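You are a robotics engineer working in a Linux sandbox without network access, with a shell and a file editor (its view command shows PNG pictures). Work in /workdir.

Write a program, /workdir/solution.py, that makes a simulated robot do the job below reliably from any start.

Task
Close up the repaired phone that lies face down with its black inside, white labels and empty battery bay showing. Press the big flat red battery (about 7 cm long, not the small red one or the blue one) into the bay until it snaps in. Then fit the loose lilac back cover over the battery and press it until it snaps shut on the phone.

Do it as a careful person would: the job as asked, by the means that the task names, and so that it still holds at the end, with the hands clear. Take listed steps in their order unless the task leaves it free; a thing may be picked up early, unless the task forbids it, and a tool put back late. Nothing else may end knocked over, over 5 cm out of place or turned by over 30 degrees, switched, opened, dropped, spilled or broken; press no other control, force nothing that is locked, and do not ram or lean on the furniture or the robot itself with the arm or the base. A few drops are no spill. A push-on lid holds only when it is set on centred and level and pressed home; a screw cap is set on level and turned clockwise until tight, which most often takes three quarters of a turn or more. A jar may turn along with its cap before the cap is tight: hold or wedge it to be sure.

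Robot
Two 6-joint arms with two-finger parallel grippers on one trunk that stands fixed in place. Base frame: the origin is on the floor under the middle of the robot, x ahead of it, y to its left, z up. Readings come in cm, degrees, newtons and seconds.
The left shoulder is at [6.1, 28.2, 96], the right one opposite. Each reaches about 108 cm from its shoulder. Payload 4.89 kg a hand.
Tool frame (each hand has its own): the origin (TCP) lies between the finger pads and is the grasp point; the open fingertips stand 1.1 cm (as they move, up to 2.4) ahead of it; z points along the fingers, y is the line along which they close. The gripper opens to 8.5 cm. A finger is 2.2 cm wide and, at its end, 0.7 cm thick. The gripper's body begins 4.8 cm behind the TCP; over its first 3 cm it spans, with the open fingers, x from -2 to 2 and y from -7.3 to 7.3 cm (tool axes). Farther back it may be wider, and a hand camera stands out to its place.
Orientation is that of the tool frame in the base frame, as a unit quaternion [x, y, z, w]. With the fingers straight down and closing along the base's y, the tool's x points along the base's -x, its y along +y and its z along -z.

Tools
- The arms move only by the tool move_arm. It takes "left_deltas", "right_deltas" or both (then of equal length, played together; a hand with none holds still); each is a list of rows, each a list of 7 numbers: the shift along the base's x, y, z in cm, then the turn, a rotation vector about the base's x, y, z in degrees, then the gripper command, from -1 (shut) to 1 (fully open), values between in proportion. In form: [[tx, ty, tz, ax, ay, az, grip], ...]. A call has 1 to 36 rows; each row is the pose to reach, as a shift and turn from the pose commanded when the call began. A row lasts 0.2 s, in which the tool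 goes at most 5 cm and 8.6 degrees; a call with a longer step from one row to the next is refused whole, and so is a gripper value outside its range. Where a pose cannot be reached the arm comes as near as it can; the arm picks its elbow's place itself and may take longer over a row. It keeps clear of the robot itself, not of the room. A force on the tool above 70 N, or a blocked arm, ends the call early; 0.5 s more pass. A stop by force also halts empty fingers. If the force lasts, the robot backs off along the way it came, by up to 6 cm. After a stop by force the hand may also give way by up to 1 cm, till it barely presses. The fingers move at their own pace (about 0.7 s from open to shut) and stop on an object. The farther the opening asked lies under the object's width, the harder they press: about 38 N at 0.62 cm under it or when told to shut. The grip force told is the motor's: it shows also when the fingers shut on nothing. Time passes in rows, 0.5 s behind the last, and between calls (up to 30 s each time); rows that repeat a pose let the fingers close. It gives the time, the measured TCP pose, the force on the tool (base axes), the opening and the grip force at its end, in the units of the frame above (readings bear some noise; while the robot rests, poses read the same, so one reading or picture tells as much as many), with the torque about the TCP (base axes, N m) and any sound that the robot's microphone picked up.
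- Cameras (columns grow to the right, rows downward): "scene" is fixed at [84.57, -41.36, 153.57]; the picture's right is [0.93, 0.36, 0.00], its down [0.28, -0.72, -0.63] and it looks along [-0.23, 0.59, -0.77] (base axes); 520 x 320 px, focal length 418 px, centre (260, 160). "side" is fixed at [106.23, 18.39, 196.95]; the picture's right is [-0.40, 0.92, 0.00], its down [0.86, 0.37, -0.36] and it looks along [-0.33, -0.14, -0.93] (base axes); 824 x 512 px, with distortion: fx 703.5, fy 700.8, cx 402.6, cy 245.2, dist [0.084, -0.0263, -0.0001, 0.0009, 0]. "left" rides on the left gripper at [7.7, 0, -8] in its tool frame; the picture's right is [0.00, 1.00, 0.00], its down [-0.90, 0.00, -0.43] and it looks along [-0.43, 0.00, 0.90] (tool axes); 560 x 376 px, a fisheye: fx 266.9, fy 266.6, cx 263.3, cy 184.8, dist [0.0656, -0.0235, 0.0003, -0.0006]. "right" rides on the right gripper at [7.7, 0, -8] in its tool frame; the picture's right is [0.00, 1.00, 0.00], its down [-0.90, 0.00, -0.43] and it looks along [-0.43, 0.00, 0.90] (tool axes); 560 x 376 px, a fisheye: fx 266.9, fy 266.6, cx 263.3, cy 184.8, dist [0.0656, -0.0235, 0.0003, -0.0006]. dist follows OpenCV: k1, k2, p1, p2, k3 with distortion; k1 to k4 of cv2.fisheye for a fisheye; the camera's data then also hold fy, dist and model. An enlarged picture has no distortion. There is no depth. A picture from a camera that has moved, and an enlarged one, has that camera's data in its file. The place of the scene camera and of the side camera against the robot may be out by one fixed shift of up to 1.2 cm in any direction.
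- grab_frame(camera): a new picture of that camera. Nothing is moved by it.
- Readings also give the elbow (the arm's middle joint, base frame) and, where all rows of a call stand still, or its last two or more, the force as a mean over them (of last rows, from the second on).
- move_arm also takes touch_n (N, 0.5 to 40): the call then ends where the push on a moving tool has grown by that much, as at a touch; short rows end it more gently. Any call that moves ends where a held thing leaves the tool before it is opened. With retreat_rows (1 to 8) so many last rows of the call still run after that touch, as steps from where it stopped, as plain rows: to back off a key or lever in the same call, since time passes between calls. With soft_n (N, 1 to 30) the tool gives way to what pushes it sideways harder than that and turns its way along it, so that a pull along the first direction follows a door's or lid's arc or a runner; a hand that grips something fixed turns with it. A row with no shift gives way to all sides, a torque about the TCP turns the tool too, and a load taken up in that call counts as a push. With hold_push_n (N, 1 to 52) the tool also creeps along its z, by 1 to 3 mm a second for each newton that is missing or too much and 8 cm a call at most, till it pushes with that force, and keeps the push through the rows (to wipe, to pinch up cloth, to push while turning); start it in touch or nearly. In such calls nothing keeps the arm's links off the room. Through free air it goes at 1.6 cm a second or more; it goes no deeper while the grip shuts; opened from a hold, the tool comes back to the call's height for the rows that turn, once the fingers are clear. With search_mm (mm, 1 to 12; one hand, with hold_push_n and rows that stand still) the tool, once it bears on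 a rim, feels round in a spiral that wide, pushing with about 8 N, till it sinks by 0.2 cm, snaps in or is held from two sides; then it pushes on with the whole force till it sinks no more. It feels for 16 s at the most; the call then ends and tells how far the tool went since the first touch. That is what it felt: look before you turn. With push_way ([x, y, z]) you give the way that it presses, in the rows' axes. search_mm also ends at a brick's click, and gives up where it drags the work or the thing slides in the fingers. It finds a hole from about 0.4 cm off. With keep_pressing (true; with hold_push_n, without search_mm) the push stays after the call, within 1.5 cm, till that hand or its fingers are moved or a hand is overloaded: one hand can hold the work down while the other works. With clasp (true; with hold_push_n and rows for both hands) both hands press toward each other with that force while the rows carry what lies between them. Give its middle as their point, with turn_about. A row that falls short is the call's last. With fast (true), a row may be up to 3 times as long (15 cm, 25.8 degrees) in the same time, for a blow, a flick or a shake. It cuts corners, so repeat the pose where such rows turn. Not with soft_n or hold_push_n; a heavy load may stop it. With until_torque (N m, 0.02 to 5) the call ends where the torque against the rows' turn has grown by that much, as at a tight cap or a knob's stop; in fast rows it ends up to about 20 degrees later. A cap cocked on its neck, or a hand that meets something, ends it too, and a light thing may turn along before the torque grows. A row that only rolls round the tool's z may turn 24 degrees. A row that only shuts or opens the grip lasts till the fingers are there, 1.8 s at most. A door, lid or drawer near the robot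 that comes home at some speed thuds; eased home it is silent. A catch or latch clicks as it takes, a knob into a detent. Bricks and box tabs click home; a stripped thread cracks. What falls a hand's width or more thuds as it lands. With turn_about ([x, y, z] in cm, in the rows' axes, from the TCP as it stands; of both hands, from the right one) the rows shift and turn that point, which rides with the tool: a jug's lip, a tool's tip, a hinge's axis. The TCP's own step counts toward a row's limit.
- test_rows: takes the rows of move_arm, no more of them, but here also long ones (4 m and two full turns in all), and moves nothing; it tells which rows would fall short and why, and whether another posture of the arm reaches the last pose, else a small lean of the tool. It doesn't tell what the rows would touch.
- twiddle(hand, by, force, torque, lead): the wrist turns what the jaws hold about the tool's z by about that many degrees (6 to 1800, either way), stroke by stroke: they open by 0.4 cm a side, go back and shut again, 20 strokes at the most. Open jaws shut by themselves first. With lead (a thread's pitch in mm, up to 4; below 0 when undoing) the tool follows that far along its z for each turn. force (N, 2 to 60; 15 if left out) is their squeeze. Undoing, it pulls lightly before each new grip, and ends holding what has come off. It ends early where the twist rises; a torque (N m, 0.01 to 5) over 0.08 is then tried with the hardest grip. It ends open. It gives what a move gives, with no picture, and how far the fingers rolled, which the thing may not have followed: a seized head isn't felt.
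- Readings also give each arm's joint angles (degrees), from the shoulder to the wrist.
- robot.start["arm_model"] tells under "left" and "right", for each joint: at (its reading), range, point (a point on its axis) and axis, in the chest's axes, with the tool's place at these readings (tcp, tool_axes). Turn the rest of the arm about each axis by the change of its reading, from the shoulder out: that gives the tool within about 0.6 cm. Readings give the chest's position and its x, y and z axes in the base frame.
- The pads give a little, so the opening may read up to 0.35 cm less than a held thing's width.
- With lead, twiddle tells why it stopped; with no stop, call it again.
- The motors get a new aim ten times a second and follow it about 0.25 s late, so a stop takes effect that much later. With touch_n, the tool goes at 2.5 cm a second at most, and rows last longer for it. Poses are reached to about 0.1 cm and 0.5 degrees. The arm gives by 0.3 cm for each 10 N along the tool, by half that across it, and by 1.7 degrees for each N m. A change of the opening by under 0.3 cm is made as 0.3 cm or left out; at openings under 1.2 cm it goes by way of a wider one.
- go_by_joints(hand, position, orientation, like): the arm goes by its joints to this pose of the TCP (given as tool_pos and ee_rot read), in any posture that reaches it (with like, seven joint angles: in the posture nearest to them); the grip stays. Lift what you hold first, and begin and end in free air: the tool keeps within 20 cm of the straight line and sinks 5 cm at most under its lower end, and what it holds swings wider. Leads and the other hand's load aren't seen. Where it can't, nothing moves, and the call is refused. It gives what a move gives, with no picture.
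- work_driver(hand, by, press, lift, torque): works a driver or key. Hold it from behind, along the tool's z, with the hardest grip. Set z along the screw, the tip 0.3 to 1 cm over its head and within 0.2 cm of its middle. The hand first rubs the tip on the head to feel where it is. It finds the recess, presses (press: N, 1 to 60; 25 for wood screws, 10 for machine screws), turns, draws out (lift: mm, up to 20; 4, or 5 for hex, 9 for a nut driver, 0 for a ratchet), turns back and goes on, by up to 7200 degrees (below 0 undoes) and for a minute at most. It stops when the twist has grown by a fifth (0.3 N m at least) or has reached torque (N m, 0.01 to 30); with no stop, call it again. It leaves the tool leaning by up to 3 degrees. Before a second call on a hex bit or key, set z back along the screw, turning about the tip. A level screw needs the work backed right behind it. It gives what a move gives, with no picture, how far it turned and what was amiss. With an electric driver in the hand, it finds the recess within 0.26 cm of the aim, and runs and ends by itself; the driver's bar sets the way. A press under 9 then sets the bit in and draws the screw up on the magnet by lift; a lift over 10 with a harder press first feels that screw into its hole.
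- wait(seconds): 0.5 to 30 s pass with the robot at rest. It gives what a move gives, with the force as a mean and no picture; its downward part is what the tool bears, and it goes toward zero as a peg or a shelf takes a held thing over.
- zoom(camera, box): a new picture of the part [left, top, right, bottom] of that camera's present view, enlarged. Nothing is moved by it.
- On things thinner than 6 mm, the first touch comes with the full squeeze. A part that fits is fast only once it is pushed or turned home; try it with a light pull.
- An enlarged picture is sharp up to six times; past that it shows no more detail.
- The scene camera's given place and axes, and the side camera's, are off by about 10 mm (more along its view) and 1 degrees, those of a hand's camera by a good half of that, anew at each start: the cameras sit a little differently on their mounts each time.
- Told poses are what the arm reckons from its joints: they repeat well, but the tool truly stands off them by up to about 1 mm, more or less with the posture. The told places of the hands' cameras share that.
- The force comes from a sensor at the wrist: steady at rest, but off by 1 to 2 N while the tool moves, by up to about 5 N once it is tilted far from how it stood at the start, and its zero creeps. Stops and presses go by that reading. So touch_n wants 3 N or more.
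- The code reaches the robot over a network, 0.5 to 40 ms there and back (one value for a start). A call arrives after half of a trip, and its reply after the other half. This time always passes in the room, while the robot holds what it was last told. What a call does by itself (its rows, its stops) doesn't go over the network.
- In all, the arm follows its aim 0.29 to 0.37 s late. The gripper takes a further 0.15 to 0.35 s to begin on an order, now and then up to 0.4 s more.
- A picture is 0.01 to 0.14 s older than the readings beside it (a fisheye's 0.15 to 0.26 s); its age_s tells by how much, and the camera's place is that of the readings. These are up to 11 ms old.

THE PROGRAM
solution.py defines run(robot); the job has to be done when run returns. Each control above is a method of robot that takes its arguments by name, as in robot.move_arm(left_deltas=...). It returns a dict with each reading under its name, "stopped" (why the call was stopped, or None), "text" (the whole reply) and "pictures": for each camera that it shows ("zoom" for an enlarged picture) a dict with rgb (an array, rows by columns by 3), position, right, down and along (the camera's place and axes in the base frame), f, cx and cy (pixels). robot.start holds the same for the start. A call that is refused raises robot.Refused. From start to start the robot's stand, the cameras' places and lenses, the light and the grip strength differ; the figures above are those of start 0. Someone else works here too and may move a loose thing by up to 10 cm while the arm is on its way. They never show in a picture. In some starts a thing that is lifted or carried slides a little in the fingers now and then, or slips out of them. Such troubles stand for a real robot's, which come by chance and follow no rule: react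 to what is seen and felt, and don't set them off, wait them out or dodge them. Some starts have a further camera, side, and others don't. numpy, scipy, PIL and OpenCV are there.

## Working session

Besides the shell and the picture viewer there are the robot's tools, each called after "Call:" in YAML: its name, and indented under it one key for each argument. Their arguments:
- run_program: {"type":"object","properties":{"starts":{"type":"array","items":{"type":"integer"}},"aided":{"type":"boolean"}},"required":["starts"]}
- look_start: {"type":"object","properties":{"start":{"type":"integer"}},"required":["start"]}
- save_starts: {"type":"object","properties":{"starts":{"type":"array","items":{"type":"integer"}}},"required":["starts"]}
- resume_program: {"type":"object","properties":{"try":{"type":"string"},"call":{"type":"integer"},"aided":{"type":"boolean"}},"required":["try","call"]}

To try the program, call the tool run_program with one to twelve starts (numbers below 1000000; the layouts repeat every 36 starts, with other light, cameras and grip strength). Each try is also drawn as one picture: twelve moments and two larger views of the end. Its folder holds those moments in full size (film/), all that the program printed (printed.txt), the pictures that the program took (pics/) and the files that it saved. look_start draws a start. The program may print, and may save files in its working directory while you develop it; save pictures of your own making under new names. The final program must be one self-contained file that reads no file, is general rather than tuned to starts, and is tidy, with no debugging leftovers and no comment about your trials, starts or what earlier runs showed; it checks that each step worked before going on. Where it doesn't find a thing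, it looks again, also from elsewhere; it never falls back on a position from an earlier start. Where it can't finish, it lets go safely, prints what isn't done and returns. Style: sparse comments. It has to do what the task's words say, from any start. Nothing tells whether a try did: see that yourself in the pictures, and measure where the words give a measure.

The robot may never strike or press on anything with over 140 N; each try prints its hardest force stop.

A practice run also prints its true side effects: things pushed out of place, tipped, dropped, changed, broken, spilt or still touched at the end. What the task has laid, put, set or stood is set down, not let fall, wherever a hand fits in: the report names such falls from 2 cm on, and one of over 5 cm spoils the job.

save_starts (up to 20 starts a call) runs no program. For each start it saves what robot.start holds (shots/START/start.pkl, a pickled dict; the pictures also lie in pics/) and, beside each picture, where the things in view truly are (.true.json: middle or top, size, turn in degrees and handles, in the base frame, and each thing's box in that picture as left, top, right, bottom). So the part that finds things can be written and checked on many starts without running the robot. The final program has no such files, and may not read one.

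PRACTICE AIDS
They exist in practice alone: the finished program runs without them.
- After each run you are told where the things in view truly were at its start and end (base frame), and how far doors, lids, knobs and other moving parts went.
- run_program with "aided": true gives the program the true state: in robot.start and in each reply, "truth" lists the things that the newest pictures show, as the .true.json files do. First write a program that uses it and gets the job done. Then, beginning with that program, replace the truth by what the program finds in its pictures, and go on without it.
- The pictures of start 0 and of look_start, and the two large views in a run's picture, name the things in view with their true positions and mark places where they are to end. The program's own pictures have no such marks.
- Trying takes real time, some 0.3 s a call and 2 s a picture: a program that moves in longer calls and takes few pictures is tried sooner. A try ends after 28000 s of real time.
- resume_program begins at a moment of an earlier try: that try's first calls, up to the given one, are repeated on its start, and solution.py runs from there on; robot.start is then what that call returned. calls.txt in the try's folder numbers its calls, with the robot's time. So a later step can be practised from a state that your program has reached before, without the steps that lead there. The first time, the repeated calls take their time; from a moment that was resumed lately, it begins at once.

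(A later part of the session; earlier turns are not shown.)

```bash
cd /workdir && cat arm.py dbg.py exp1.py exp3.py; cat lg.py tile.py
```

```text
# ---------------------------------------------------------------- arms

class Arm:
    """One arm and its camera. aim is the pose last commanded."""

    def __init__(self, robot, name):
        self.robot, self.name = robot, name
        self.side = 1 if name == "left" else -1
        self.state = robot.start
        self.aim = self.pose
        self.home = self.pose
        self.opening = 8.5
        self.mount = np.eye(4)
        self.bench = None
        self.lens = View(robot.start["pictures"][name], self.mount)
        self.camera = inv(self.pose) @ self.lens.told
        self.base = np.add(robot.start["arm_model"][name]["point"][0], robot.start["chest position"])

    @property
    def pose(self):
        turn = Rotation.from_quat(self.state[self.name + "_ee_rot"]).as_rotvec(degrees=True)
        return pose(self.state[self.name + "_tool_pos"], turn)

    @property
    def width(self):
        return self.state[self.name + "_width"]

    @property
    def force(self):
        return np.array(self.state[self.name + "_contact_force"], float)

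    def _row(self, T, share=1.0):
        shift, turn = T[:3, 3] - self.aim[:3, 3], turn_of(T @ inv(self.aim))
        return [float(v) for v in (*shift * share, *turn * share, np.clip(self.opening / 4.25 - 1, -1, 1))]

    def go(self, T=None, opening=None, step=4.0, rest=1, **options):
        """Move in a straight line, step cm a row. Gives why the move was stopped, if it was."""
        T = self.aim if T is None else T
        if opening is not None:
            self.opening = opening
        whole = np.array(self._row(T))
        count = int(np.clip(np.ceil(max(norm(whole[:3]) / step, norm(whole[3:6]) / 8)), 1, 36 - rest))
        rows = [self._row(T, min(k / count, 1)) for k in range(1, count + rest + 1)]
        self.state = self.robot.move_arm(**{self.name + "_deltas": rows}, **options)
        if self.state["stopped"]:
            share = (self.pose[:3, 3] - self.aim[:3, 3]) @ whole[:3] / max(whole[:3] @ whole[:3], 1e-9)
            share = np.clip(share, 0, 1)
            self.aim = pose(self.aim[:3, 3] + share * whole[:3], share * whole[3:6]) @ pose(turn=turn_of(self.aim))
        else:
            self.aim = T
        return self.state["stopped"]

    def reaches(self, poses, spare=1.5):
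        """Whether the arm gets to all these poses with some stretch to spare."""
        rows = []
        for T in poses:
            out = (T[:3, 3] - self.base) * [1, 1, 0]
            rows.append(self._row(shifted(T, spare * out / norm(out))))
        r = self.robot.test_rows(**{self.name + "_deltas": rows})
        return "would fall short" not in r["text"]

    def picture(self):
        return View(self.robot.grab_frame(camera=self.name)["pictures"][self.name], self.mount)

    def close_up(self, points):
        """An enlarged view of the points."""
        self.lens.pose = self.pose @ self.camera @ self.mount
        pixels = np.clip(self.lens.project(points), 0, self.lens.size)
        low, high = np.floor(pixels.min(axis=0)), np.ceil(pixels.max(axis=0))
        if min(high - low) < 12:
            return self.picture()
        box = [int(v) for v in (*low, *high)]
        return View(self.robot.zoom(camera=self.name, box=box)["pictures"]["zoom"], self.mount)


import pickle
np.set_printoptions(precision=3, suppress=True, linewidth=200)
class Spy:
    def __init__(s, robot):
        s.r, s.log, s.n = robot, [], 0
        s.start, s.Refused = robot.start, robot.Refused
    def __getattr__(s, name):
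        def call(**kw):
            r = getattr(s.r, name)(**kw); s.n += 1
            s.log.append((name, kw, r))
            return r
        return call
def show(T): return "%s h%.2f s%.2f" % (T[:3, 3], heading_of(T), slope_of(T))
def extra(r):
    return [l for l in r["text"].split("\n") if not l.startswith(("left", "right", "chest", "t:"))]
def truth(r, *names):
    return [(t["name"][:7], t["centre"], t["yaw"], t["tilt"], t["foot_top_z"]) for t in r.get("truth", []) if any(n in t["name"] for n in names)]
def survey(A):
    s = A.side; views = []
    for p, heading, lean in (((76, 32 * s, 99), 180, 0), ((76, 18 * s, 99), 180, 0), ((80, 22 * s, 97), 180 + 90 * s, 20), ((80, 20 * s, 89), 180 + 90 * s, 0)):
        A.go(tool_pose(p, heading, lean), rest=2)
        views.append(A.picture())
    A.mount, A.bench, n = calibrate(views)
    for v in views: v.pose = v.told @ A.mount
    print(A.name, A.mount[:3, 3], turn_of(A.mount), A.bench, n)
    return views
def hold_pose(part, lean, clear, opening, along=0.0):
    T = tool_pose((0, 0, 0), 0, lean)
    corner = apply(T, [(-1.1 * np.sign(lean), 0, fingertip(opening))])[0]
    middle = apply(T, [(0, 0, fingertip(opening))])[0]
    return shifted(T, (along - (corner[0] + middle[0]) / 2, 0, clear - corner[2]))
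def see(A, part, T, **k):
    v = A.close_up(part.corners(T, 0.6))
    T, q = fit(v, part, T, **k)
    print(" see", part.name, show(T), q)
    return T
def locate(A, part, v=None):
    v = v or A.picture()
    for score, T in candidates(v, part, A.bench):
        z = A.close_up(part.corners(T, 0.8))
        T, q = max((fit(z, part, T @ pose(turn=(0, 0, a)), give=(0.3, 0.2)) for a in (0, 180)), key=lambda r: r[1].mean())
        print(" locate", part.name, round(score, 2), show(T), q)
        if q.mean() > 0.7: return T
    raise SystemExit
SCR = Part("s", (1, 1, 1), 0, 0, 0, [SCREWS])
def run(robot):
    robot = Spy(robot)
    try: main(robot)
    finally: pickle.dump(robot.log, open("log.pkl", "wb"))

def main(robot):
    A = Arm(robot, "right")
    V = survey(A); A.go(tool_pose((80, -8, 92), 180), rest=2)
    B = locate(A, BATTERY); P = locate(A, PHONE)
    lean = 15
    G = hold_pose(BATTERY, lean, 0.07, 4.77)
    A.go(shifted(B @ G, (0, 0, 4)), opening=6.5, rest=2)
    B = see(A, BATTERY, B, give=(0.3, 0.2))
    A.go(shifted(B @ G, (0, 0, 0.3)))
    A.go(shifted(B @ G, (0, 0, -1.0)), step=0.1, touch_n=3, rest=0)
    low = apply(A.pose, [(-1.1, 0, fingertip(A.width))])[0][2]
    A.go(shifted(B @ G, (0, 0, low - B[2, 3])))
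    A.go(opening=0, rest=5)
    B = see(A, BATTERY, B, give=(0.3, 0.5))
    held = inv(A.pose) @ B
    A.go(shifted(A.aim, (0, 0, 2)), step=1, rest=2)
    seat = pose((-0.40, 0, 0.95))
    A.go(P @ seat @ pose((-6, 0, 2.0)) @ inv(held), step=2, rest=2)
    P = see(A, PHONE, P, give=(0.3, 0.2))
    B = see(A, BATTERY, A.pose @ held, give=(0.3, 0.5)); held = inv(A.pose) @ B
    A.go(P @ seat @ pose((0, 0, 0.8)) @ inv(held), step=2, rest=2)
    def rel(B, give):
        v = A.close_up(PHONE.corners(P, 0.3))
        B, q = fit(v, BATTERY, B, give=give)
        P2, q2 = fit(v, SCR, P, spans=(0.15, 0.1, 0.06), give=(0.02, 0.05))
        print(robot.n, "rel", show(inv(P @ seat) @ B), q, "by screws", show(inv(P2 @ seat) @ B), q2, truth(A.state, "battery"))
        return B
    B = rel(A.pose @ held, (.1, .5))
    A.go(shifted(A.aim, (0, 0, -1.2)), step=0.1, touch_n=4, rest=0); print(A.force, A.pose[:3, 3])
    B = rel(A.pose @ held, (.1, 2))
    A.go(opening=6, rest=4); print(extra(A.state))
    A.go(shifted(A.aim, (0, 0, 4)), rest=2)
    B = rel(B, (.3, 5))
    A.go(opening=0, rest=4)
    A.go(P @ seat @ hold_pose(BATTERY, 10, 1.3, 0, 0.55))
    A.go(shifted(A.aim, (0, 0, -1.2)), step=0.1, touch_n=4, rest=0); print(A.force, A.pose[:3, 3])
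    for k in range(10):
        A.go(shifted(A.aim, (0, 0, -0.15)), rest=1)
        print(A.force, A.pose[:3, 3], extra(A.state))
    A.go(shifted(A.aim, (0, 0, 6)), opening=0, rest=2)
    A.go(opening=8.5, rest=4)
    B = rel(B, (.3, 5))

def main(robot):
    A = Arm(robot, "right")
    V = survey(A); A.go(tool_pose((80, -8, 92), 180), rest=2)
    B = locate(A, BATTERY); P = locate(A, PHONE)
    lean = 15
    G = hold_pose(BATTERY, lean, 0.07, 4.77)
    A.go(shifted(B @ G, (0, 0, 4)), opening=6.5, rest=2)
    B = see(A, BATTERY, B, give=(0.3, 0.2))
    A.go(shifted(B @ G, (0, 0, 0.3)))
    A.go(shifted(B @ G, (0, 0, -1.0)), step=0.1, touch_n=3, rest=0)
    low = apply(A.pose, [(-1.1, 0, fingertip(A.width))])[0][2]
    A.go(shifted(B @ G, (0, 0, low - B[2, 3])))
    A.go(opening=0, rest=5)
    B = see(A, BATTERY, B, give=(0.3, 0.5))
    held = inv(A.pose) @ B
    A.go(shifted(A.aim, (0, 0, 2)), step=1, rest=2)
    seat = pose((-0.40, 0, 0.95))
    A.go(P @ seat @ pose((-6, 0, 2.0)) @ inv(held), step=2, rest=2)
    P = see(A, PHONE, P, give=(0.3, 0.2))
    B = see(A, BATTERY, A.pose @ held, give=(0.3, 0.5)); held = inv(A.pose) @ B
    A.go(P @ seat @ pose((0, 0, 0.8)) @ inv(held), step=2, rest=2)
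    def rel(B, give):
        v = A.close_up(PHONE.corners(P, 0.3))
        B, q = fit(v, BATTERY, B, give=give)
        P2, q2 = fit(v, SCR, P, spans=(0.15, 0.1, 0.06), give=(0.02, 0.05))
        print(robot.n, "rel", show(inv(P @ seat) @ B), q, "by screws", show(inv(P2 @ seat) @ B), q2, truth(A.state, "battery"))
        return B
    B = rel(A.pose @ held, (.1, .5))
    A.go(shifted(A.aim, (0, 0, -1.2)), step=0.1, touch_n=4, rest=0); print(A.force, A.pose[:3, 3])
    B = rel(A.pose @ held, (.1, 2))
    A.go(opening=6, rest=4); print(extra(A.state))
    A.go(shifted(A.aim, (0, 0, 4)), rest=2)
    B = rel(B, (.3, 5))
    A.go(opening=0, rest=4)
    A.go(P @ seat @ hold_pose(BATTERY, 10, 1.3, 0, 0.55))
    A.go(shifted(A.aim, (0, 0, -1.2)), step=0.1, touch_n=4, rest=0); print(A.force, A.pose[:3, 3])
    for k in range(6):
        A.go(shifted(A.aim, (0, 0, -0.15)), rest=1)
        if extra(A.state): print(A.force, A.pose[:3, 3], extra(A.state))
    A.go(shifted(A.aim, (0, 0, 6)), opening=0, rest=2)
    A.go(opening=8.5, rest=4)
    B = rel(B, (.3, 5))

    A.go(tool_pose((70, -30, 95), 180))
    A = Arm(robot, "left")
    V = survey(A)
    C = locate(A, COVER)
    G = pose(turn=(0, 0, 180)) @ hold_pose(COVER, lean, 0.07, 5.58)
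    A.go(shifted(C @ G, (0, 0, 4)), opening=7.2, rest=2)
    C = see(A, COVER, C, give=(0.3, 0.2))
    A.go(shifted(C @ G, (0, 0, 0.3)))
    A.go(shifted(C @ G, (0, 0, -1.2)), step=0.1, touch_n=3, rest=0)
    low = apply(A.pose, [(-1.1, 0, fingertip(A.width))])[0][2]
    A.go(shifted(C @ G, (0, 0, low - C[2, 3])))
    A.go(opening=0, rest=5); print("low", low, A.width, A.state["left_gripper_force"], robot.n)
    C = see(A, COVER, C, give=(0.3, 0.5))
    held = inv(A.pose) @ C
    A.go(shifted(A.aim, (0, 0, 2)), step=1, rest=2)
    seat = pose((0, 0, 1.05))
    A.go(P @ seat @ pose((6, 0, 3.0)) @ inv(held), step=2, rest=2)
    v = A.close_up(PHONE.corners(P, 0.6))
    B, q = fit(v, BATTERY, P @ pose((-.4, 0, .95)), give=(.3, .2)); P = B @ pose((.4, 0, -.95)); print(show(P), q)
    P, q = fit(v, SCR, P, spans=(0.15, 0.1, 0.06), give=(0.02, 0.05)); print(show(P), q)
    A.go(P @ seat @ pose((10, 0, 3.0)) @ inv(held), step=2, rest=2)
    v = A.close_up(PHONE.corners(P, 0.6))
    B, q = fit(v, BATTERY, P @ pose((-.4, 0, .95)), give=(.3, .2)); print(show(B @ pose((.4, 0, -.95))), q)
    B, q = fit(v, SCR, P, spans=(0.15, 0.1, 0.06), give=(0.02, 0.05)); print(show(B), q)
    A.go(P @ seat @ pose((6, 0, 1.0)) @ inv(held), step=2, rest=2)
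    A.picture()
    A.go(P @ seat @ pose((0, 0, 0.7)) @ inv(held), step=2, rest=2)
    def relc(C, give):
        v = A.close_up(COVER.corners(C, 0.6))
        C, q = fit(v, COVER, C, give=give)
        print(robot.n, "rel", show(inv(P @ seat) @ C), q, truth(A.state, "cover", "rear"))
        return C
    C = relc(A.pose @ held, (.2, .5)); A.picture()
    A.go(shifted(A.aim, (0, 0, -1.2)), step=0.1, touch_n=4, rest=0); print(A.force, A.pose[:3, 3], extra(A.state)[1:])
    C = relc(A.pose @ held, (.2, 2))
    A.go(opening=7, rest=4); print(extra(A.state))
    A.go(shifted(A.aim, (0, 0, 4)), rest=2)
    C = relc(C, (.3, 5))
    A.go(opening=0, rest=4)
    A.go(P @ seat @ pose(turn=(0, 0, 180)) @ hold_pose(COVER, 10, 1.3, 0, 0.55))
    A.go(shifted(A.aim, (0, 0, -1.2)), step=0.1, touch_n=4, rest=0); print(A.force, A.pose[:3, 3])
    for k in range(12):
        A.go(shifted(A.aim, (0, 0, -0.15)), rest=1)
        print(A.force, A.pose[:3, 3], extra(A.state))
    A.go(shifted(A.aim, (0, 0, 6)), opening=0, rest=2)
    A.go(opening=8.5, rest=4)
    C = relc(C, (.3, 5))
    A.go(tool_pose(P[:3, 3] + (-8, 0, 2.5), 180, -35), rest=2)
    A.close_up(COVER.corners(C, 0.1))
import pickle,sys,glob
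d=glob.glob(f'runs/{sys.argv[1]}*')[0]; a,b=int(sys.argv[2]),int(sys.argv[3])
L=pickle.load(open(d+'/log.pkl','rb'))
for n,(name,kw,r) in enumerate(L,1):
    if not a<=n<=b: continue
    arm='left' if 'left_deltas' in kw else 'right'
    ex=[l[:110] for l in r["text"].split("\n") if not l.startswith(("left","right","chest","t:"))]
    tr=[(t["name"][:7],t["centre"],t["yaw"],t["tilt"]) for t in r.get("truth",[]) if t["name"] in sys.argv[4:]]
    if name=='move_arm': print(n,r['t'],arm[0],r[arm+'_tool_pos'],r[arm+'_width'],r[arm+'_gripper_force'],r[arm+'_contact_force'],ex,tr)
    else: print(n,name,tr)
import sys,cv2,numpy as np
out=sys.argv[1]; cols=int(sys.argv[2]); fs=sys.argv[3:]
ims=[cv2.imread(f) for f in fs]
H=max(i.shape[0] for i in ims); W=max(i.shape[1] for i in ims)
o=[]
for f,i in zip(fs,ims):
    c=np.zeros((H,W,3),np.uint8); c[:i.shape[0],:i.shape[1]]=i
    cv2.putText(c,'/'.join(f.split('/')[-3:]).replace('pics/','').replace('runs/','')[:-4],(5,16),0,0.5,(0,255,255),1); o.append(c)
while len(o)%cols: o.append(o[0]*0)
cv2.imwrite(out,np.vstack([np.hstack(o[k:k+cols]) for k in range(0,len(o),cols)]))
```

View /workdir/start0/pics/000_side.png

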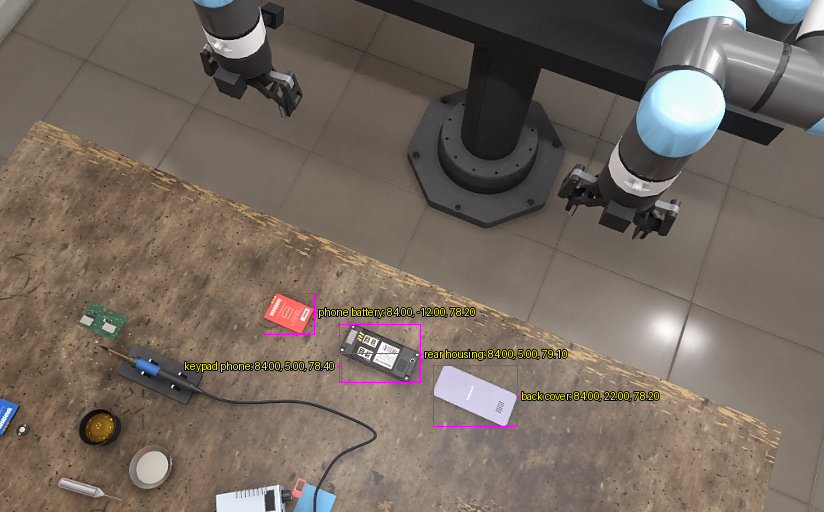

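```bash
cd /workdir && ls runs; cat start0/pics/000_side.json | head -50; ls shots/0 shots/0/pics; cat shots/0/pics/*side.true.json 2>/dev/null | python3 -c "
import json,sys
d=json.load(sys.stdin)
for t in (d if isinstance(d,list) else d.get('things',d)): print(t)
"
```

```text
003_start0
004_start0
005_start0
006_start0
007_start0
008_start0
009_start0
010_start0
011_start0
012_start0
012_start1
012_start2
012_start3
012_start4
012_start5
{"position": [106.23, 18.39, 196.95], "right": [-0.3976, 0.9175, 0.0], "down": [0.8573, 0.3715, -0.3563], "along": [-0.3269, -0.1417, -0.9344], "f": 703.5, "cx": 402.6, "cy": 245.2, "fy": 700.8, "dist": [0.084, -0.0263, -0.0001, 0.0009, 0], "model": "radial", "age_s": 0.11}shots/0:
pics
start.pkl

shots/0/pics:
000_left.json
000_left.png
000_left.true.json
000_right.json
000_right.png
000_right.true.json
000_scene.json
000_scene.png
000_scene.true.json
000_side.json
000_side.png
000_side.true.json
{'name': 'rear housing', 'centre': [84.0, 5.0, 79.1], 'size': [12.6, 5.3, 0.7], 'yaw': -90.0, 'tilt': 0, 'foot_top_z': [78.8, 79.4], 'box': [339, 324, 420, 382]}
{'name': 'phone battery', 'centre': [84.0, -12.0, 78.2], 'size': [7.1, 4.8, 0.5], 'yaw': -90.0, 'tilt': 0, 'foot_top_z': [78.0, 78.5], 'box': [263, 293, 314, 334]}
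{'name': 'back cover', 'centre': [84.0, 22.0, 78.2], 'size': [12.9, 5.6, 0.5], 'yaw': -90.0, 'tilt': 0, 'foot_top_z': [78.0, 78.5], 'box': [433, 365, 517, 426]}
{'name': 'keypad phone', 'centre': [84.0, 5.0, 78.4], 'size': [12.6, 5.5, 0.8], 'yaw': -90.0, 'tilt': 0, 'foot_top_z': [78.0, 78.8], 'box': [341, 353, 420, 382]}
```

```bash
cd /workdir && cat core.py arm.py dbg.py exp3.py > solution.py
```

```text
(no output)
```

Call:
run_program:
  starts: [3]
  aided: true

```text
start 3: the program ran to its end; ended at 125 s after 96 calls; force stops 0; side effects: none; picture: runs/013_start3/film.png
truly, at the start (base frame, cm): rear housing middle [84.0, 5.0, 79.1], turned -90.0 degrees; back cover middle [84.0, 22.0, 78.2], turned -90.0 degrees; keypad phone middle [84.0, 5.0, 78.4], turned -90.0 degrees; phone battery middle [84.0, -12.0, 78.2], turned -90.0 degrees
truly, at the end (base frame, cm): rear housing middle [84.1, 5.0, 79.1], turned -90.0 degrees; back cover middle [84.1, 5.0, 79.3], turned -90.0 degrees; phone battery middle [84.1, 4.6, 79.2], turned -90.0 degrees; keypad phone middle [84.1, 5.0, 78.4], turned -90.0 degrees; iron cord middle [100.2, -0.2, 78.6]; SIM adapter middle [108.2, 2.3, 78.1], turned 4.0 degrees; speaker board middle [97.5, -40.0, 78.1], turned -90.0 degrees; station heat knob middle [109.9, 1.4, 80.7], turned to -120.0 degrees (shut -120.0, open 120.0); soldering iron middle [101.5, -27.4, 81.1], turned 0.0 degrees; plastic card middle [111.6, 5.6, 78.0], turned -178.0 degrees; iron rest middle [101.5, -26.5, 80.0], turned -90.0 degrees; charging socket middle [111.6, 12.5, 78.1], turned -150.0 degrees; sticker film middle [112.8, 10.3, 78.1], turned -166.0 degrees; station power switch middle [113.5, 3.0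, 81.3], turned to -10.0 degrees (shut -10.0, open 10.0); soldering station middle [113.8, -0.7, 80.5], turned -148.0 degrees; SIM adapter middle [114.6, 14.6, 78.0], turned -147.0 degrees
truly, parts that move: station heat knob turns from -120 (shut) to 120 (open) degrees: -120 at the start, -120 to -120 on the way, -120 at the end; station power switch turns from -10 (shut) to 10 (open) degrees: -10 at the start, -10 to -10 on the way, -10 at the end
.14 [0.731 1.    1.   ] by screws [-0.015  0.006  0.729] h0.02 s0.14 [0.938] [('phone b', [84.0, 4.6, 79.9], -90.0, 0, [79.6, 80.2])]
[0.8 0.3 1.2] [84.04  4.58 81.8 ]
28 rel [-0.009 -0.018  0.449] h0.07 s0.13 [0.72 1.   1.  ] by screws [-0.026 -0.013  0.467] h0.03 s0.14 [0.953] [('phone b', [84.0, 4.5, 79.6], -90.0, 0, [79.4, 79.9])]
[]
31 rel [-0.006 -0.011  0.02 ] h0.12 s0.34 [0.968 1.    1.   ] by screws [-0.023 -0.014  0.039] h0.09 s0.35 [1.] [('phone b', [84.0, 4.5, 79.2], -90.0, 0, [78.9, 79.4])]
[-0.6  0.5  3.6] [84.05  5.25 81.95]
[-2.6 -0.1 12. ] [84.06  5.26 81.94] ['heard: snap']
43 rel [ 0.102 -0.045  0.057] h0.10 s0.24 [0.968 1.    1.   ] by screws [0.024 0.004 0.062] h0.07 s0.24 [1.] [('phone b', [84.1, 4.6, 79.2], -90.0, 0, [78.9, 79.4])]
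left [ 0.002  0.03  -0.301] [-0.441  0.862 -0.083] 77.78419953051309 [536, 357, 537, 160, 365, 541]
 locate cover 0.95 [84.05  22.045 77.755] h89.91 s0.04 [1. 1.]
 see cover [84.023 21.95  77.853] h89.86 s0.16 [1. 1.]
low 77.96431234729947 5.56 40.3 60
 see cover [84.042 21.956 77.884] h89.86 s0.20 [0.877 1.   ]
[84.071  4.973 77.924] h89.87 s0.05 [0.457 0.    0.529]
[84.077  4.998 77.922] h89.81 s0.04 [0.5]
[84.039  5.007 77.942] h89.93 s0.07 [1. 1. 1.]
[84.077  4.998 77.922] h89.81 s0.04 [0.]
70 rel [-0.029  0.     0.692] h-0.01 s0.10 [0.799 1.   ] [('rear ho', [84.1, 5.0, 79.1], -90.0, 0, [78.8, 79.4]), ('back co', [84.1, 5.0, 80.0], -90.0, 0, [79.8, 80.3])]
[ 0.3 -0.2  0.8] [84.04  4.96 81.48] []
73 rel [-0.042 -0.033  0.131] h0.01 s0.09 [0.799 1.   ] [('rear ho', [84.1, 5.0, 79.1], -90.0, 0, [78.8, 79.5]), ('back co', [84.1, 5.0, 79.5], -90.0, 0, [79.2, 79.7])]
[]
76 rel [-0.042 -0.01   0.131] h0.01 s0.17 [1. 1.] [('rear ho', [84.1, 5.0, 79.1], -90.0, 0, [78.8, 79.4]), ('back co', [84.1, 5.0, 79.5], -90.0, 0, [79.2, 79.7])]
[0.2 0.2 1.4] [84.06  4.33 82.17]
[-0.2 -0.1  4.4] [84.06  4.33 82.15] []
[-0.9  0.   6. ] [84.07  4.33 82.14] []
[-1.2  0.3  8. ] [84.07  4.33 82.13] []
[-2.2  0.6 11. ] [84.08  4.32 82.12] []
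[-2.6  0.7 13. ] [84.13  4.32 82.12] []
[-3.2  0.6 14.8] [84.14  4.32 82.11] []
[-2.   0.5 17.3] [84.13  4.32 82.1 ] []
[-3.1  0.7 19.7] [84.16  4.31 82.09] []
[-2.9  0.4 22.6] [84.15  4.31 82.08] []
[-4.   0.7 23.3] [84.11  4.3  81.98] ['heard: snap']
[-6.2  1.4 27.2] [84.13  4.3  81.98] []
[-4.5  0.8 28.1] [84.13  4.29 81.97] []
94 rel [-0.035 -0.076 -0.018] h0.01 s0.17 [1. 1.] [('rear ho', [84.1, 5.0, 79.1], -90.0, 0, [78.8, 79.4]), ('back co', [84.1, 5.0, 79.3], -90.0, 0, [79.1, 79.6])]
```

View /workdir/runs/013_start3/film.png

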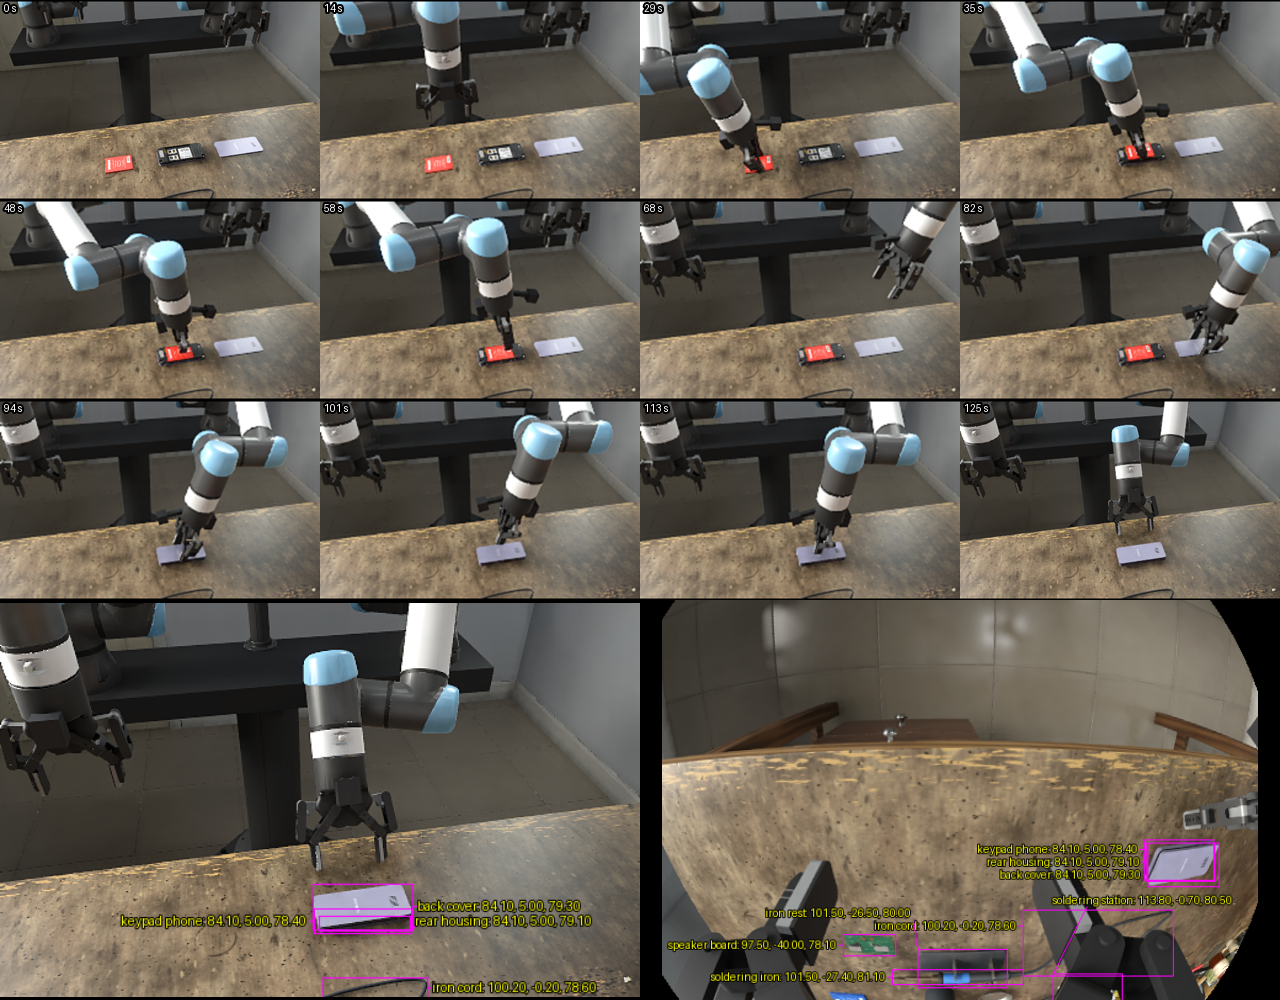

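```bash
cd /workdir && ls runs/013_start3/pics; head -20 runs/013_start3/printed.txt; python3 lg.py 013 20 96 "back cover"
```

```text
000_left.json
000_left.png
000_right.json
000_right.png
000_scene.json
000_scene.png
000_side.json
000_side.png
002_right.json
002_right.png
004_right.json
004_right.png
007_right.json
007_right.png
009_right.json
009_right.png
012_right.json
012_right.png
013_zoom.json
013_zoom.png
014_right.json
014_right.png
015_zoom.json
015_zoom.png
018_zoom.json
018_zoom.png
024_zoom.json
024_zoom.png
027_zoom.json
027_zoom.png
028_zoom.json
028_zoom.png
031_zoom.json
031_zoom.png
033_zoom.json
033_zoom.png
037_zoom.json
037_zoom.png
052_zoom.json
052_zoom.png
056_left.json
056_left.png
058_left.json
058_left.png
061_left.json
061_left.png
063_left.json
063_left.png
064_left.json
064_left.png
065_zoom.json
065_zoom.png
068_zoom.json
068_zoom.png
074_zoom.json
074_zoom.png
077_zoom.json
077_zoom.png
080_zoom.json
080_zoom.png
082_left.json
082_left.png
084_zoom.json
084_zoom.png
085_left.json
085_left.png
088_zoom.json
088_zoom.png
091_zoom.json
091_zoom.png
113_zoom.json
113_zoom.png
115_zoom.json
115_zoom.png
right [ 0.282 -0.255  0.087] [0.187 0.511 0.496] 78.03446455933597 [529, 325, 426, 125, 234, 348]
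 locate battery 0.93 [ 83.978 -11.969  78.198] h90.12 s0.06 [0.931 1.    1.   ]
 locate phone 0.82 [84.004  5.01  78.083] h90.11 s0.05 [1.    0.906]
 see battery [ 84.056 -11.988  78.169] h90.13 s0.07 [0.957 1.    1.   ]
 see battery [ 84.132 -11.987  78.133] h90.10 s0.14 [0.699 1.    1.   ]
 see phone [84.077  4.975 78.121] h90.07 s0.04 [0.882 0.5  ]
 see battery [84.056 -1.363 81.052] h90.11 s0.17 [0.677 1.    1.   ]
26 rel [-0.     0.006  0.711] h0.05 s0.14 [0.731 1.    1.   ] by screws [-0.015  0.006  0.729] h0.02 s0.14 [0.938] [('phone b', [84.0, 4.6, 79.9], -90.0, 0, [79.6, 80.2])]
[0.8 0.3 1.2] [84.04  4.58 81.8 ]
28 rel [-0.009 -0.018  0.449] h0.07 s0.13 [0.72 1.   1.  ] by screws [-0.026 -0.013  0.467] h0.03 s0.14 [0.953] [('phone b', [84.0, 4.5, 79.6], -90.0, 0, [79.4, 79.9])]
[]
31 rel [-0.006 -0.011  0.02 ] h0.12 s0.34 [0.968 1.    1.   ] by screws [-0.023 -0.014  0.039] h0.09 s0.35 [1.] [('phone b', [84.0, 4.5, 79.2], -90.0, 0, [78.9, 79.4])]
[-0.6  0.5  3.6] [84.05  5.25 81.95]
[-2.6 -0.1 12. ] [84.06  5.26 81.94] ['heard: snap']
43 rel [ 0.102 -0.045  0.057] h0.10 s0.24 [0.968 1.    1.   ] by screws [0.024 0.004 0.062] h0.07 s0.24 [1.] [('phone b', [84.1, 4.6, 79.2], -90.0, 0, [78.9, 79.4])]
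left [ 0.002  0.03  -0.301] [-0.441  0.862 -0.083] 77.78419953051309 [536, 357, 537, 160, 365, 541]
 locate cover 0.95 [84.05  22.045 77.755] h89.91 s0.04 [1. 1.]
 see cover [84.023 21.95  77.853] h89.86 s0.16 [1. 1.]
low 77.96431234729947 5.56 40.3 60
 see cover [84.042 21.956 77.884] h89.86 s0.20 [0.877 1.   ]
20 zoom [('back co', [84.0, 22.0, 78.2], -90.0, 0)]
21 30.6 r [84.08, -11.97, 82.36] 4.77 40.4 [0.9, 1.1, -0.6] [] [('back co', [84.0, 22.0, 78.2], -90.0, 0)]
22 32.8 r [83.98, -1.37, 83.26] 4.77 40.5 [0.6, 0.9, -0.5] [] [('back co', [84.0, 22.0, 78.2], -90.0, 0)]
23 zoom [('back co', [84.0, 22.0, 78.2], -90.0, 0)]
24 zoom [('back co', [84.0, 22.0, 78.2], -90.0, 0)]
25 34.9 r [84.03, 4.59, 82.04] 4.77 40.0 [0.1, 0.6, 0.4] [] [('back co', [84.0, 22.0, 78.2], -90.0, 0)]
26 zoom [('back co', [84.0, 22.0, 78.2], -90.0, 0)]
27 37.2 r [84.04, 4.58, 81.8] 4.77 41.2 [0.8, 0.3, 1.2] ['stopped in row 8 (right hand): the force on the tool changed by as much as was asked; the commanded pose now l'] [('back co', [84.0, 22.0, 78.2], -90.0, 0)]
28 zoom [('back co', [84.0, 22.0, 78.2], -90.0, 0)]
29 39.4 r [84.04, 4.58, 81.81] 6.05 0.1 [0.2, 0.6, 0.4] [] [('back co', [84.0, 22.0, 78.2], -90.0, 0)]
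30 40.6 r [84.04, 4.6, 85.78] 6.05 0.0 [0.3, 1.1, -0.1] [] [('back co', [84.0, 22.0, 78.2], -90.0, 0)]
31 zoom [('back co', [84.0, 22.0, 78.2], -90.0, 0)]
32 43.2 r [84.04, 4.61, 85.77] 0.0 30.6 [0.4, 0.9, -0.2] [] [('back co', [84.0, 22.0, 78.2], -90.0, 0)]
33 44.3 r [84.05, 5.25, 82.88] 0.0 31.5 [-0.1, 0.6, 0.5] [] [('back co', [84.0, 22.0, 78.2], -90.0, 0)]
34 47.5 r [84.05, 5.25, 81.95] 0.0 30.5 [-0.6, 0.5, 3.6] [] [('back co', [84.0, 22.0, 78.2], -90.0, 0)]
35 48.5 r [84.05, 5.25, 81.95] 0.0 31.0 [-1.1, 0.2, 6.9] [] [('back co', [84.0, 22.0, 78.2], -90.0, 0)]
36 49.6 r [84.06, 5.26, 81.94] 0.0 31.6 [-1.5, 0.2, 8.6] [] [('back co', [84.0, 22.0, 78.2], -90.0, 0)]
37 50.6 r [84.06, 5.26, 81.94] 0.0 31.0 [-2.6, -0.1, 12.0] ['heard: snap'] [('back co', [84.0, 22.0, 78.2], -90.0, 0)]
38 51.6 r [84.07, 5.27, 81.94] 0.0 30.9 [-2.8, -0.3, 13.5] [] [('back co', [84.0, 22.0, 78.2], -90.0, 0)]
39 52.6 r [84.08, 5.27, 81.93] 0.0 30.8 [-3.6, -0.7, 16.9] [] [('back co', [84.0, 22.0, 78.2], -90.0, 0)]
40 53.7 r [84.09, 5.28, 81.93] 0.0 31.0 [-4.1, -0.9, 18.5] [] [('back co', [84.0, 22.0, 78.2], -90.0, 0)]
41 55.1 r [84.11, 5.3, 86.79] 0.0 30.3 [0.1, 1.0, 0.2] [] [('back co', [84.0, 22.0, 78.2], -90.0, 0)]
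42 57.7 r [84.1, 5.3, 86.78] 8.48 0.1 [0.2, 0.7, 0.6] [] [('back co', [84.0, 22.0, 78.2], -90.0, 0)]
43 zoom [('back co', [84.0, 22.0, 78.2], -90.0, 0)]
44 61.1 r [69.98, -30.02, 95.0] 8.48 0.1 [0.4, 0.2, -0.2] [] [('back co', [84.0, 22.0, 78.2], -90.0, 0)]
45 63.1 l [75.97, 31.99, 99.01] 8.53 0.0 [0.1, -0.9, 0.1] [] [('back co', [84.0, 22.0, 78.2], -90.0, 0)]
46 grab_frame [('back co', [84.0, 22.0, 78.2], -90.0, 0)]
47 65.0 l [75.98, 17.95, 98.99] 8.53 0.1 [0.2, -0.2, -0.2] [] [('back co', [84.0, 22.0, 78.2], -90.0, 0)]
48 grab_frame [('back co', [84.0, 22.0, 78.2], -90.0, 0)]
49 68.4 l [79.97, 22.0, 97.01] 8.53 0.1 [0.5, 0.4, 0.3] [] [('back co', [84.0, 22.0, 78.2], -90.0, 0)]
50 grab_frame [('back co', [84.0, 22.0, 78.2], -90.0, 0)]
51 70.1 l [80.0, 19.98, 89.04] 8.53 0.0 [0.4, -0.2, 0.7] [] [('back co', [84.0, 22.0, 78.2], -90.0, 0)]
52 grab_frame [('back co', [84.0, 22.0, 78.2], -90.0, 0)]
53 grab_frame [('back co', [84.0, 22.0, 78.2], -90.0, 0)]
54 zoom [('back co', [84.0, 22.0, 78.2], -90.0, 0)]
55 74.6 l [84.05, 22.06, 84.03] 7.25 0.1 [0.3, 0.1, 0.3] [] [('back co', [84.0, 22.0, 78.2], -90.0, 0)]
56 zoom [('back co', [84.0, 22.0, 78.2], -90.0, 0)]
57 75.8 l [83.99, 21.92, 80.42] 7.25 0.1 [0.4, 0.7, 0.4] [] [('back co', [84.0, 22.0, 78.2], -90.0, 0)]
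58 78.4 l [83.97, 21.93, 79.74] 7.25 0.1 [1.1, -0.2, 1.2] ['stopped in row 10 (left hand): the force on the tool changed by as much as was asked; the commanded pose now l'] [('back co', [84.0, 22.0, 78.2], -90.0, 0)]
59 79.4 l [83.97, 21.93, 80.25] 7.25 0.0 [0.0, 0.4, -0.3] [] [('back co', [84.0, 22.0, 78.2], -90.0, 0)]
60 81.9 l [83.97, 21.93, 80.25] 5.56 40.3 [-0.3, 0.8, 0.0] [] [('back co', [84.0, 22.0, 78.2], -90.0, 0)]
61 zoom [('back co', [84.0, 22.0, 78.2], -90.0, 0)]
62 83.5 l [83.99, 21.93, 82.2] 5.56 41.1 [-0.1, 0.2, -0.1] [] [('back co', [84.0, 22.0, 80.2], -90.0, 0)]
63 85.7 l [83.96, 10.9, 84.51] 5.56 40.8 [-0.1, 0.6, -0.5] [] [('back co', [84.0, 10.9, 82.5], -90.0, 0)]
64 zoom [('back co', [84.0, 10.9, 82.5], -90.0, 0)]
65 87.6 l [84.05, 14.94, 84.29] 5.56 40.8 [0.3, 0.2, 0.4] [] [('back co', [84.1, 15.0, 82.3], -90.0, 0)]
66 zoom [('back co', [84.1, 15.0, 82.3], -90.0, 0)]
67 89.4 l [83.98, 10.94, 82.31] 5.56 40.7 [0.7, 0.2, -0.1] [] [('back co', [84.0, 11.0, 80.3], -90.0, 0)]
68 grab_frame [('back co', [84.0, 11.0, 80.3], -90.0, 0)]
69 91.2 l [84.0, 4.96, 82.06] 5.56 40.7 [0.2, 0.1, 0.3] [] [('back co', [84.1, 5.0, 80.0], -90.0, 0)]
70 zoom [('back co', [84.1, 5.0, 80.0], -90.0, 0)]
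71 grab_frame [('back co', [84.1, 5.0, 80.0], -90.0, 0)]
72 94.1 l [84.04, 4.96, 81.48] 5.56 40.3 [0.3, -0.2, 0.8] ['stopped in row 11 (left hand): the force on the tool changed by as much as was asked; the commanded pose now l'] [('back co', [84.1, 5.0, 79.5], -90.0, 0)]
73 zoom [('back co', [84.1, 5.0, 79.5], -90.0, 0)]
74 96.6 l [84.04, 4.96, 81.48] 7.03 0.0 [0.4, -0.1, 0.4] [] [('back co', [84.1, 5.0, 79.5], -90.0, 0)]
75 97.8 l [84.03, 4.95, 85.45] 7.03 0.0 [0.1, 0.0, -0.3] [] [('back co', [84.1, 5.0, 79.5], -90.0, 0)]
76 zoom [('back co', [84.1, 5.0, 79.5], -90.0, 0)]
77 100.6 l [84.03, 4.95, 85.46] 0.0 32.8 [0.0, 0.0, -0.1] [] [('back co', [84.1, 5.0, 79.5], -90.0, 0)]
78 101.6 l [84.05, 4.33, 82.76] 0.0 32.7 [-0.4, 0.3, 0.3] [] [('back co', [84.1, 5.0, 79.5], -90.0, 0)]
79 104.4 l [84.06, 4.33, 82.17] 0.0 31.0 [0.2, 0.2, 1.4] ['stopped in row 11 (left hand): the force on the tool changed by as much as was asked; the commanded pose now l'] [('back co', [84.1, 5.0, 79.5], -90.0, 0)]
80 105.4 l [84.06, 4.33, 82.15] 0.0 30.8 [-0.2, -0.1, 4.4] [] [('back co', [84.1, 5.0, 79.5], -90.0, 0)]
81 106.4 l [84.07, 4.33, 82.14] 0.0 30.7 [-0.9, 0.0, 6.0] [] [('back co', [84.1, 5.0, 79.4], -90.0, 0)]
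82 107.5 l [84.07, 4.33, 82.13] 0.0 31.1 [-1.2, 0.3, 8.0] [] [('back co', [84.1, 5.0, 79.4], -90.0, 0)]
83 108.5 l [84.08, 4.32, 82.12] 0.0 30.7 [-2.2, 0.6, 11.0] [] [('back co', [84.1, 5.0, 79.4], -90.0, 0)]
84 109.5 l [84.13, 4.32, 82.12] 0.0 30.6 [-2.6, 0.7, 13.0] [] [('back co', [84.1, 5.0, 79.4], -90.0, 0)]
85 110.5 l [84.14, 4.32, 82.11] 0.0 30.4 [-3.2, 0.6, 14.8] [] [('back co', [84.1, 5.0, 79.4], -90.0, 0)]
86 111.6 l [84.13, 4.32, 82.1] 0.0 30.9 [-2.0, 0.5, 17.3] [] [('back co', [84.1, 5.0, 79.4], -90.0, 0)]
87 112.7 l [84.16, 4.31, 82.09] 0.0 30.7 [-3.1, 0.7, 19.7] [] [('back co', [84.2, 5.0, 79.4], -90.0, 0)]
88 113.7 l [84.15, 4.31, 82.08] 0.0 30.6 [-2.9, 0.4, 22.6] [] [('back co', [84.2, 5.0, 79.4], -90.0, 0)]
89 114.8 l [84.11, 4.3, 81.98] 0.0 30.9 [-4.0, 0.7, 23.3] ['heard: snap'] [('back co', [84.1, 5.0, 79.3], -90.0, 0)]
90 115.8 l [84.13, 4.3, 81.98] 0.0 30.7 [-6.2, 1.4, 27.2] [] [('back co', [84.2, 5.0, 79.3], -90.0, 0)]
91 116.8 l [84.13, 4.29, 81.97] 0.0 30.4 [-4.5, 0.8, 28.1] [] [('back co', [84.2, 5.0, 79.3], -90.0, 0)]
92 118.2 l [84.07, 4.33, 86.37] 0.0 33.1 [0.5, 0.2, -0.3] [] [('back co', [84.1, 5.0, 79.3], -90.0, 0)]
93 120.8 l [84.07, 4.33, 86.37] 8.53 0.1 [0.3, 0.5, -0.2] [] [('back co', [84.1, 5.0, 79.3], -90.0, 0)]
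94 zoom [('back co', [84.1, 5.0, 79.3], -90.0, 0)]
95 124.6 l [76.04, 5.02, 80.47] 8.53 0.0 [2.4, -0.4, 2.1] [] [('back co', [84.1, 5.0, 79.3], -90.0, 0)]
96 zoom [('back co', [84.1, 5.0, 79.3], -90.0, 0)]
```

```bash
cd /workdir && python3 tile.py m1.png 3 runs/013_start3/pics/{027,031,052,077,080,084,091,113,115}_zoom.png && python3 -c "
import cv2;i=cv2.imread('m1.png');print(i.shape);cv2.imwrite('m1.png',cv2.resize(i,None,fx=1500/i.shape[1],fy=1500/i.shape[1],interpolation=cv2.INTER_AREA))"
```

```text
(1680, 1680, 3)
```

View /workdir/m1.png

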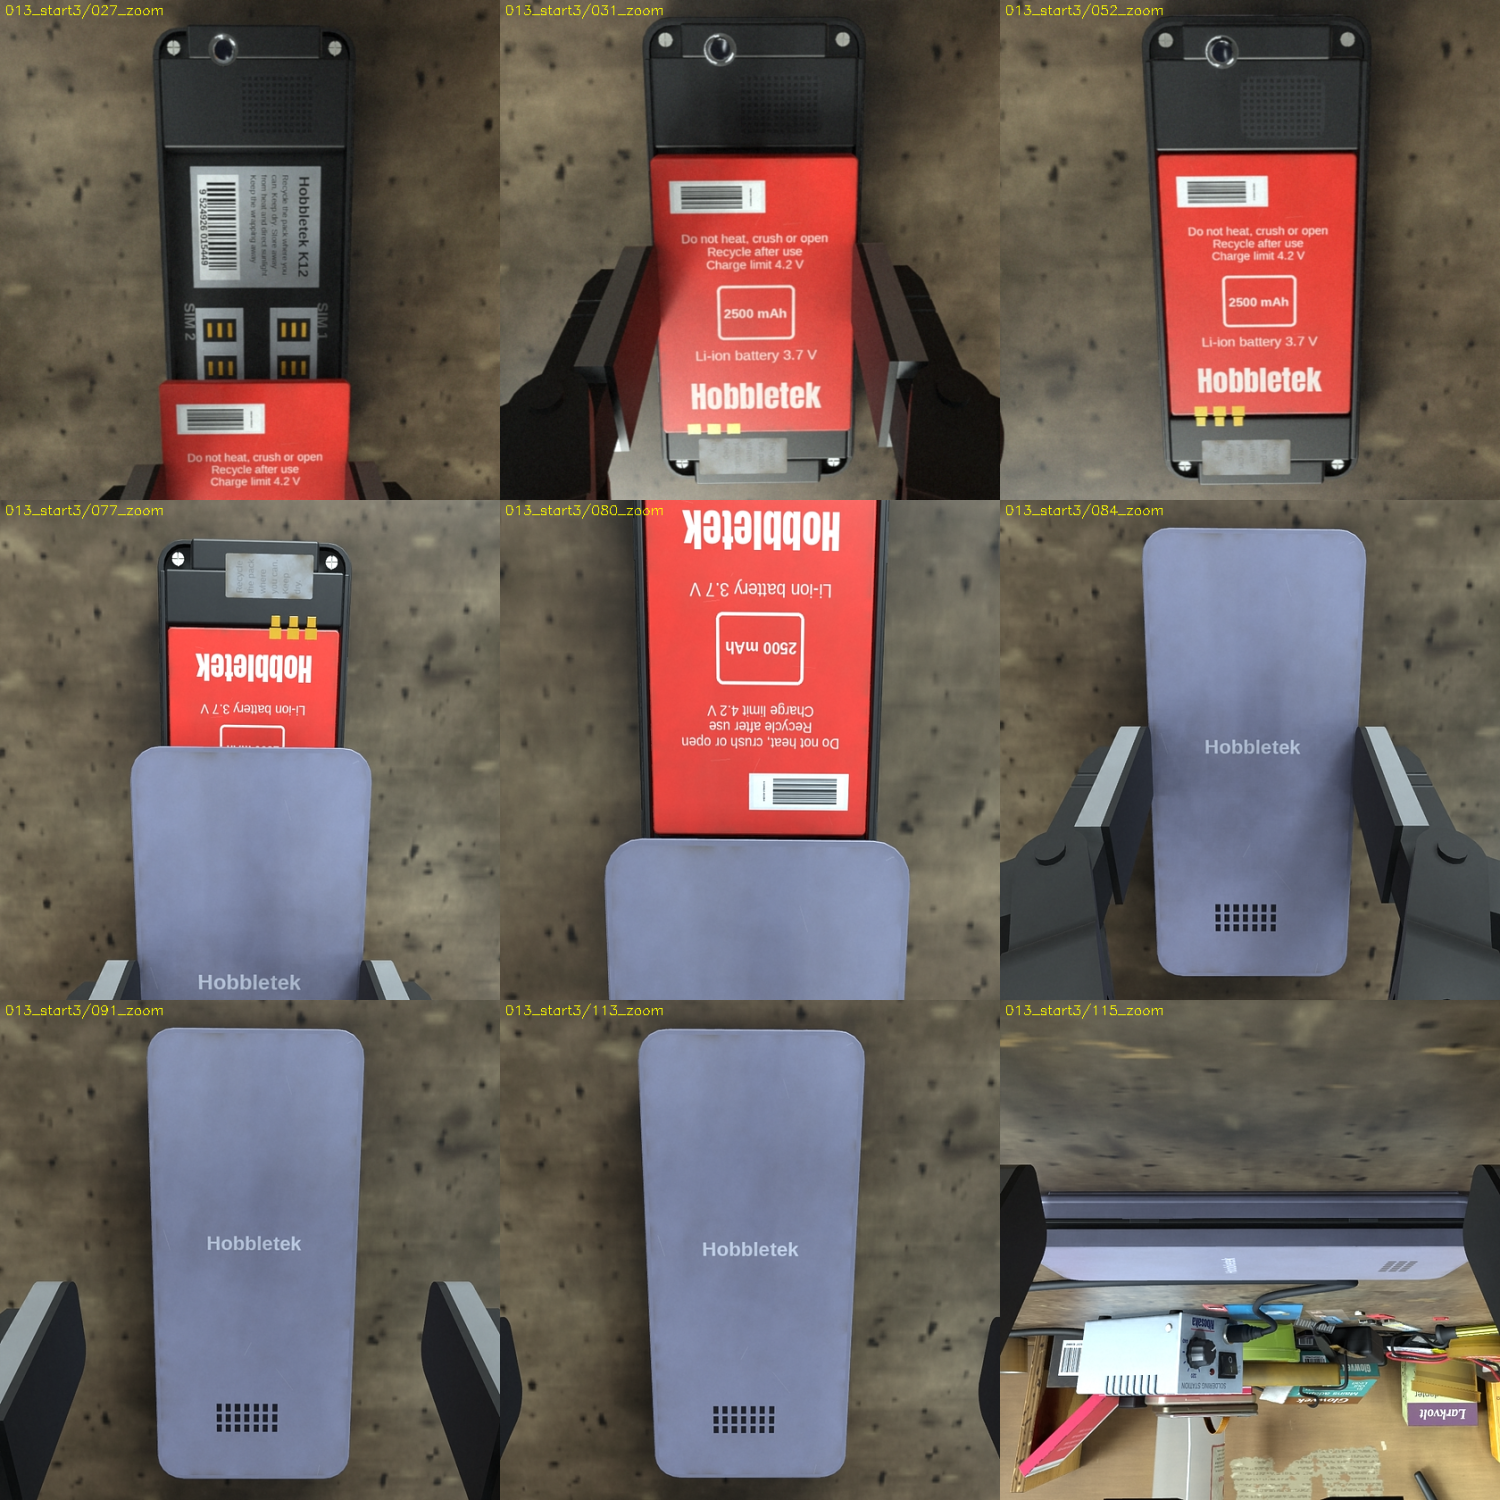

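```bash
cd /workdir && cat > exp5.py <<'EOF'
import numpy as np
def extra(r):
    return [l[:60] for l in r["text"].split("\n") if not l.startswith(("left", "right", "chest", "t:"))]
def truth(r, *names):
    return [(t["name"][:7], t["centre"], t["yaw"], t["tilt"]) for t in r.get("truth", []) if any(n in t["name"] for n in names)]
def run(robot):
    H = "left"
    p0 = np.array(robot.start[H + "_tool_pos"])
    r = robot.start
    def mv(d, n=1, rest=1, **k):
        rows = [[*(np.array(d) * min(i / n, 1)), 0, 0, 0, -1] for i in range(1, n + rest + 1)]
        return robot.move_arm(**{H + "_deltas": [[float(v) for v in row] for row in rows]}, **k)
    for dx, dy in [(0, 0), (0, .1), (0, .2), (0, .3), (0, -.1), (0, -.2), (0, -.3), (0, 0), (.1, 0), (.2, 0), (.3, 0), (-.1, 0), (-.2, 0), (-.3, 0), (0, 0)]:
        for _ in range(2):
            r = mv(p0 + (dx, dy, 0) - np.array(r[H + "_tool_pos"]), rest=2)
        r = mv((0, 0, -1.1), 11, 0, touch_n=3)
        r2 = robot.wait(seconds=0.5)
        print(dx, dy, np.round(np.array(r2[H + "_tool_pos"]) - p0, 2), r2[H + "_contact_force"], truth(r, "cover", "keypad"))
        r = mv((0, 0, 0.7))
EOF
cp exp5.py solution.py; sed -n 60,75p runs/013_start3/calls.txt | cut -c1-150
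```

```text
60 81.9 s move_arm
61 81.9 s zoom
62 83.5 s move_arm
63 85.7 s move_arm
64 85.7 s zoom
65 87.6 s move_arm
66 87.6 s zoom
67 89.4 s move_arm
68 89.4 s grab_frame
69 91.2 s move_arm
70 91.2 s zoom
71 91.4 s grab_frame
72 94.1 s move_arm
73 94.1 s zoom
74 96.6 s move_arm
75 97.8 s move_arm
```

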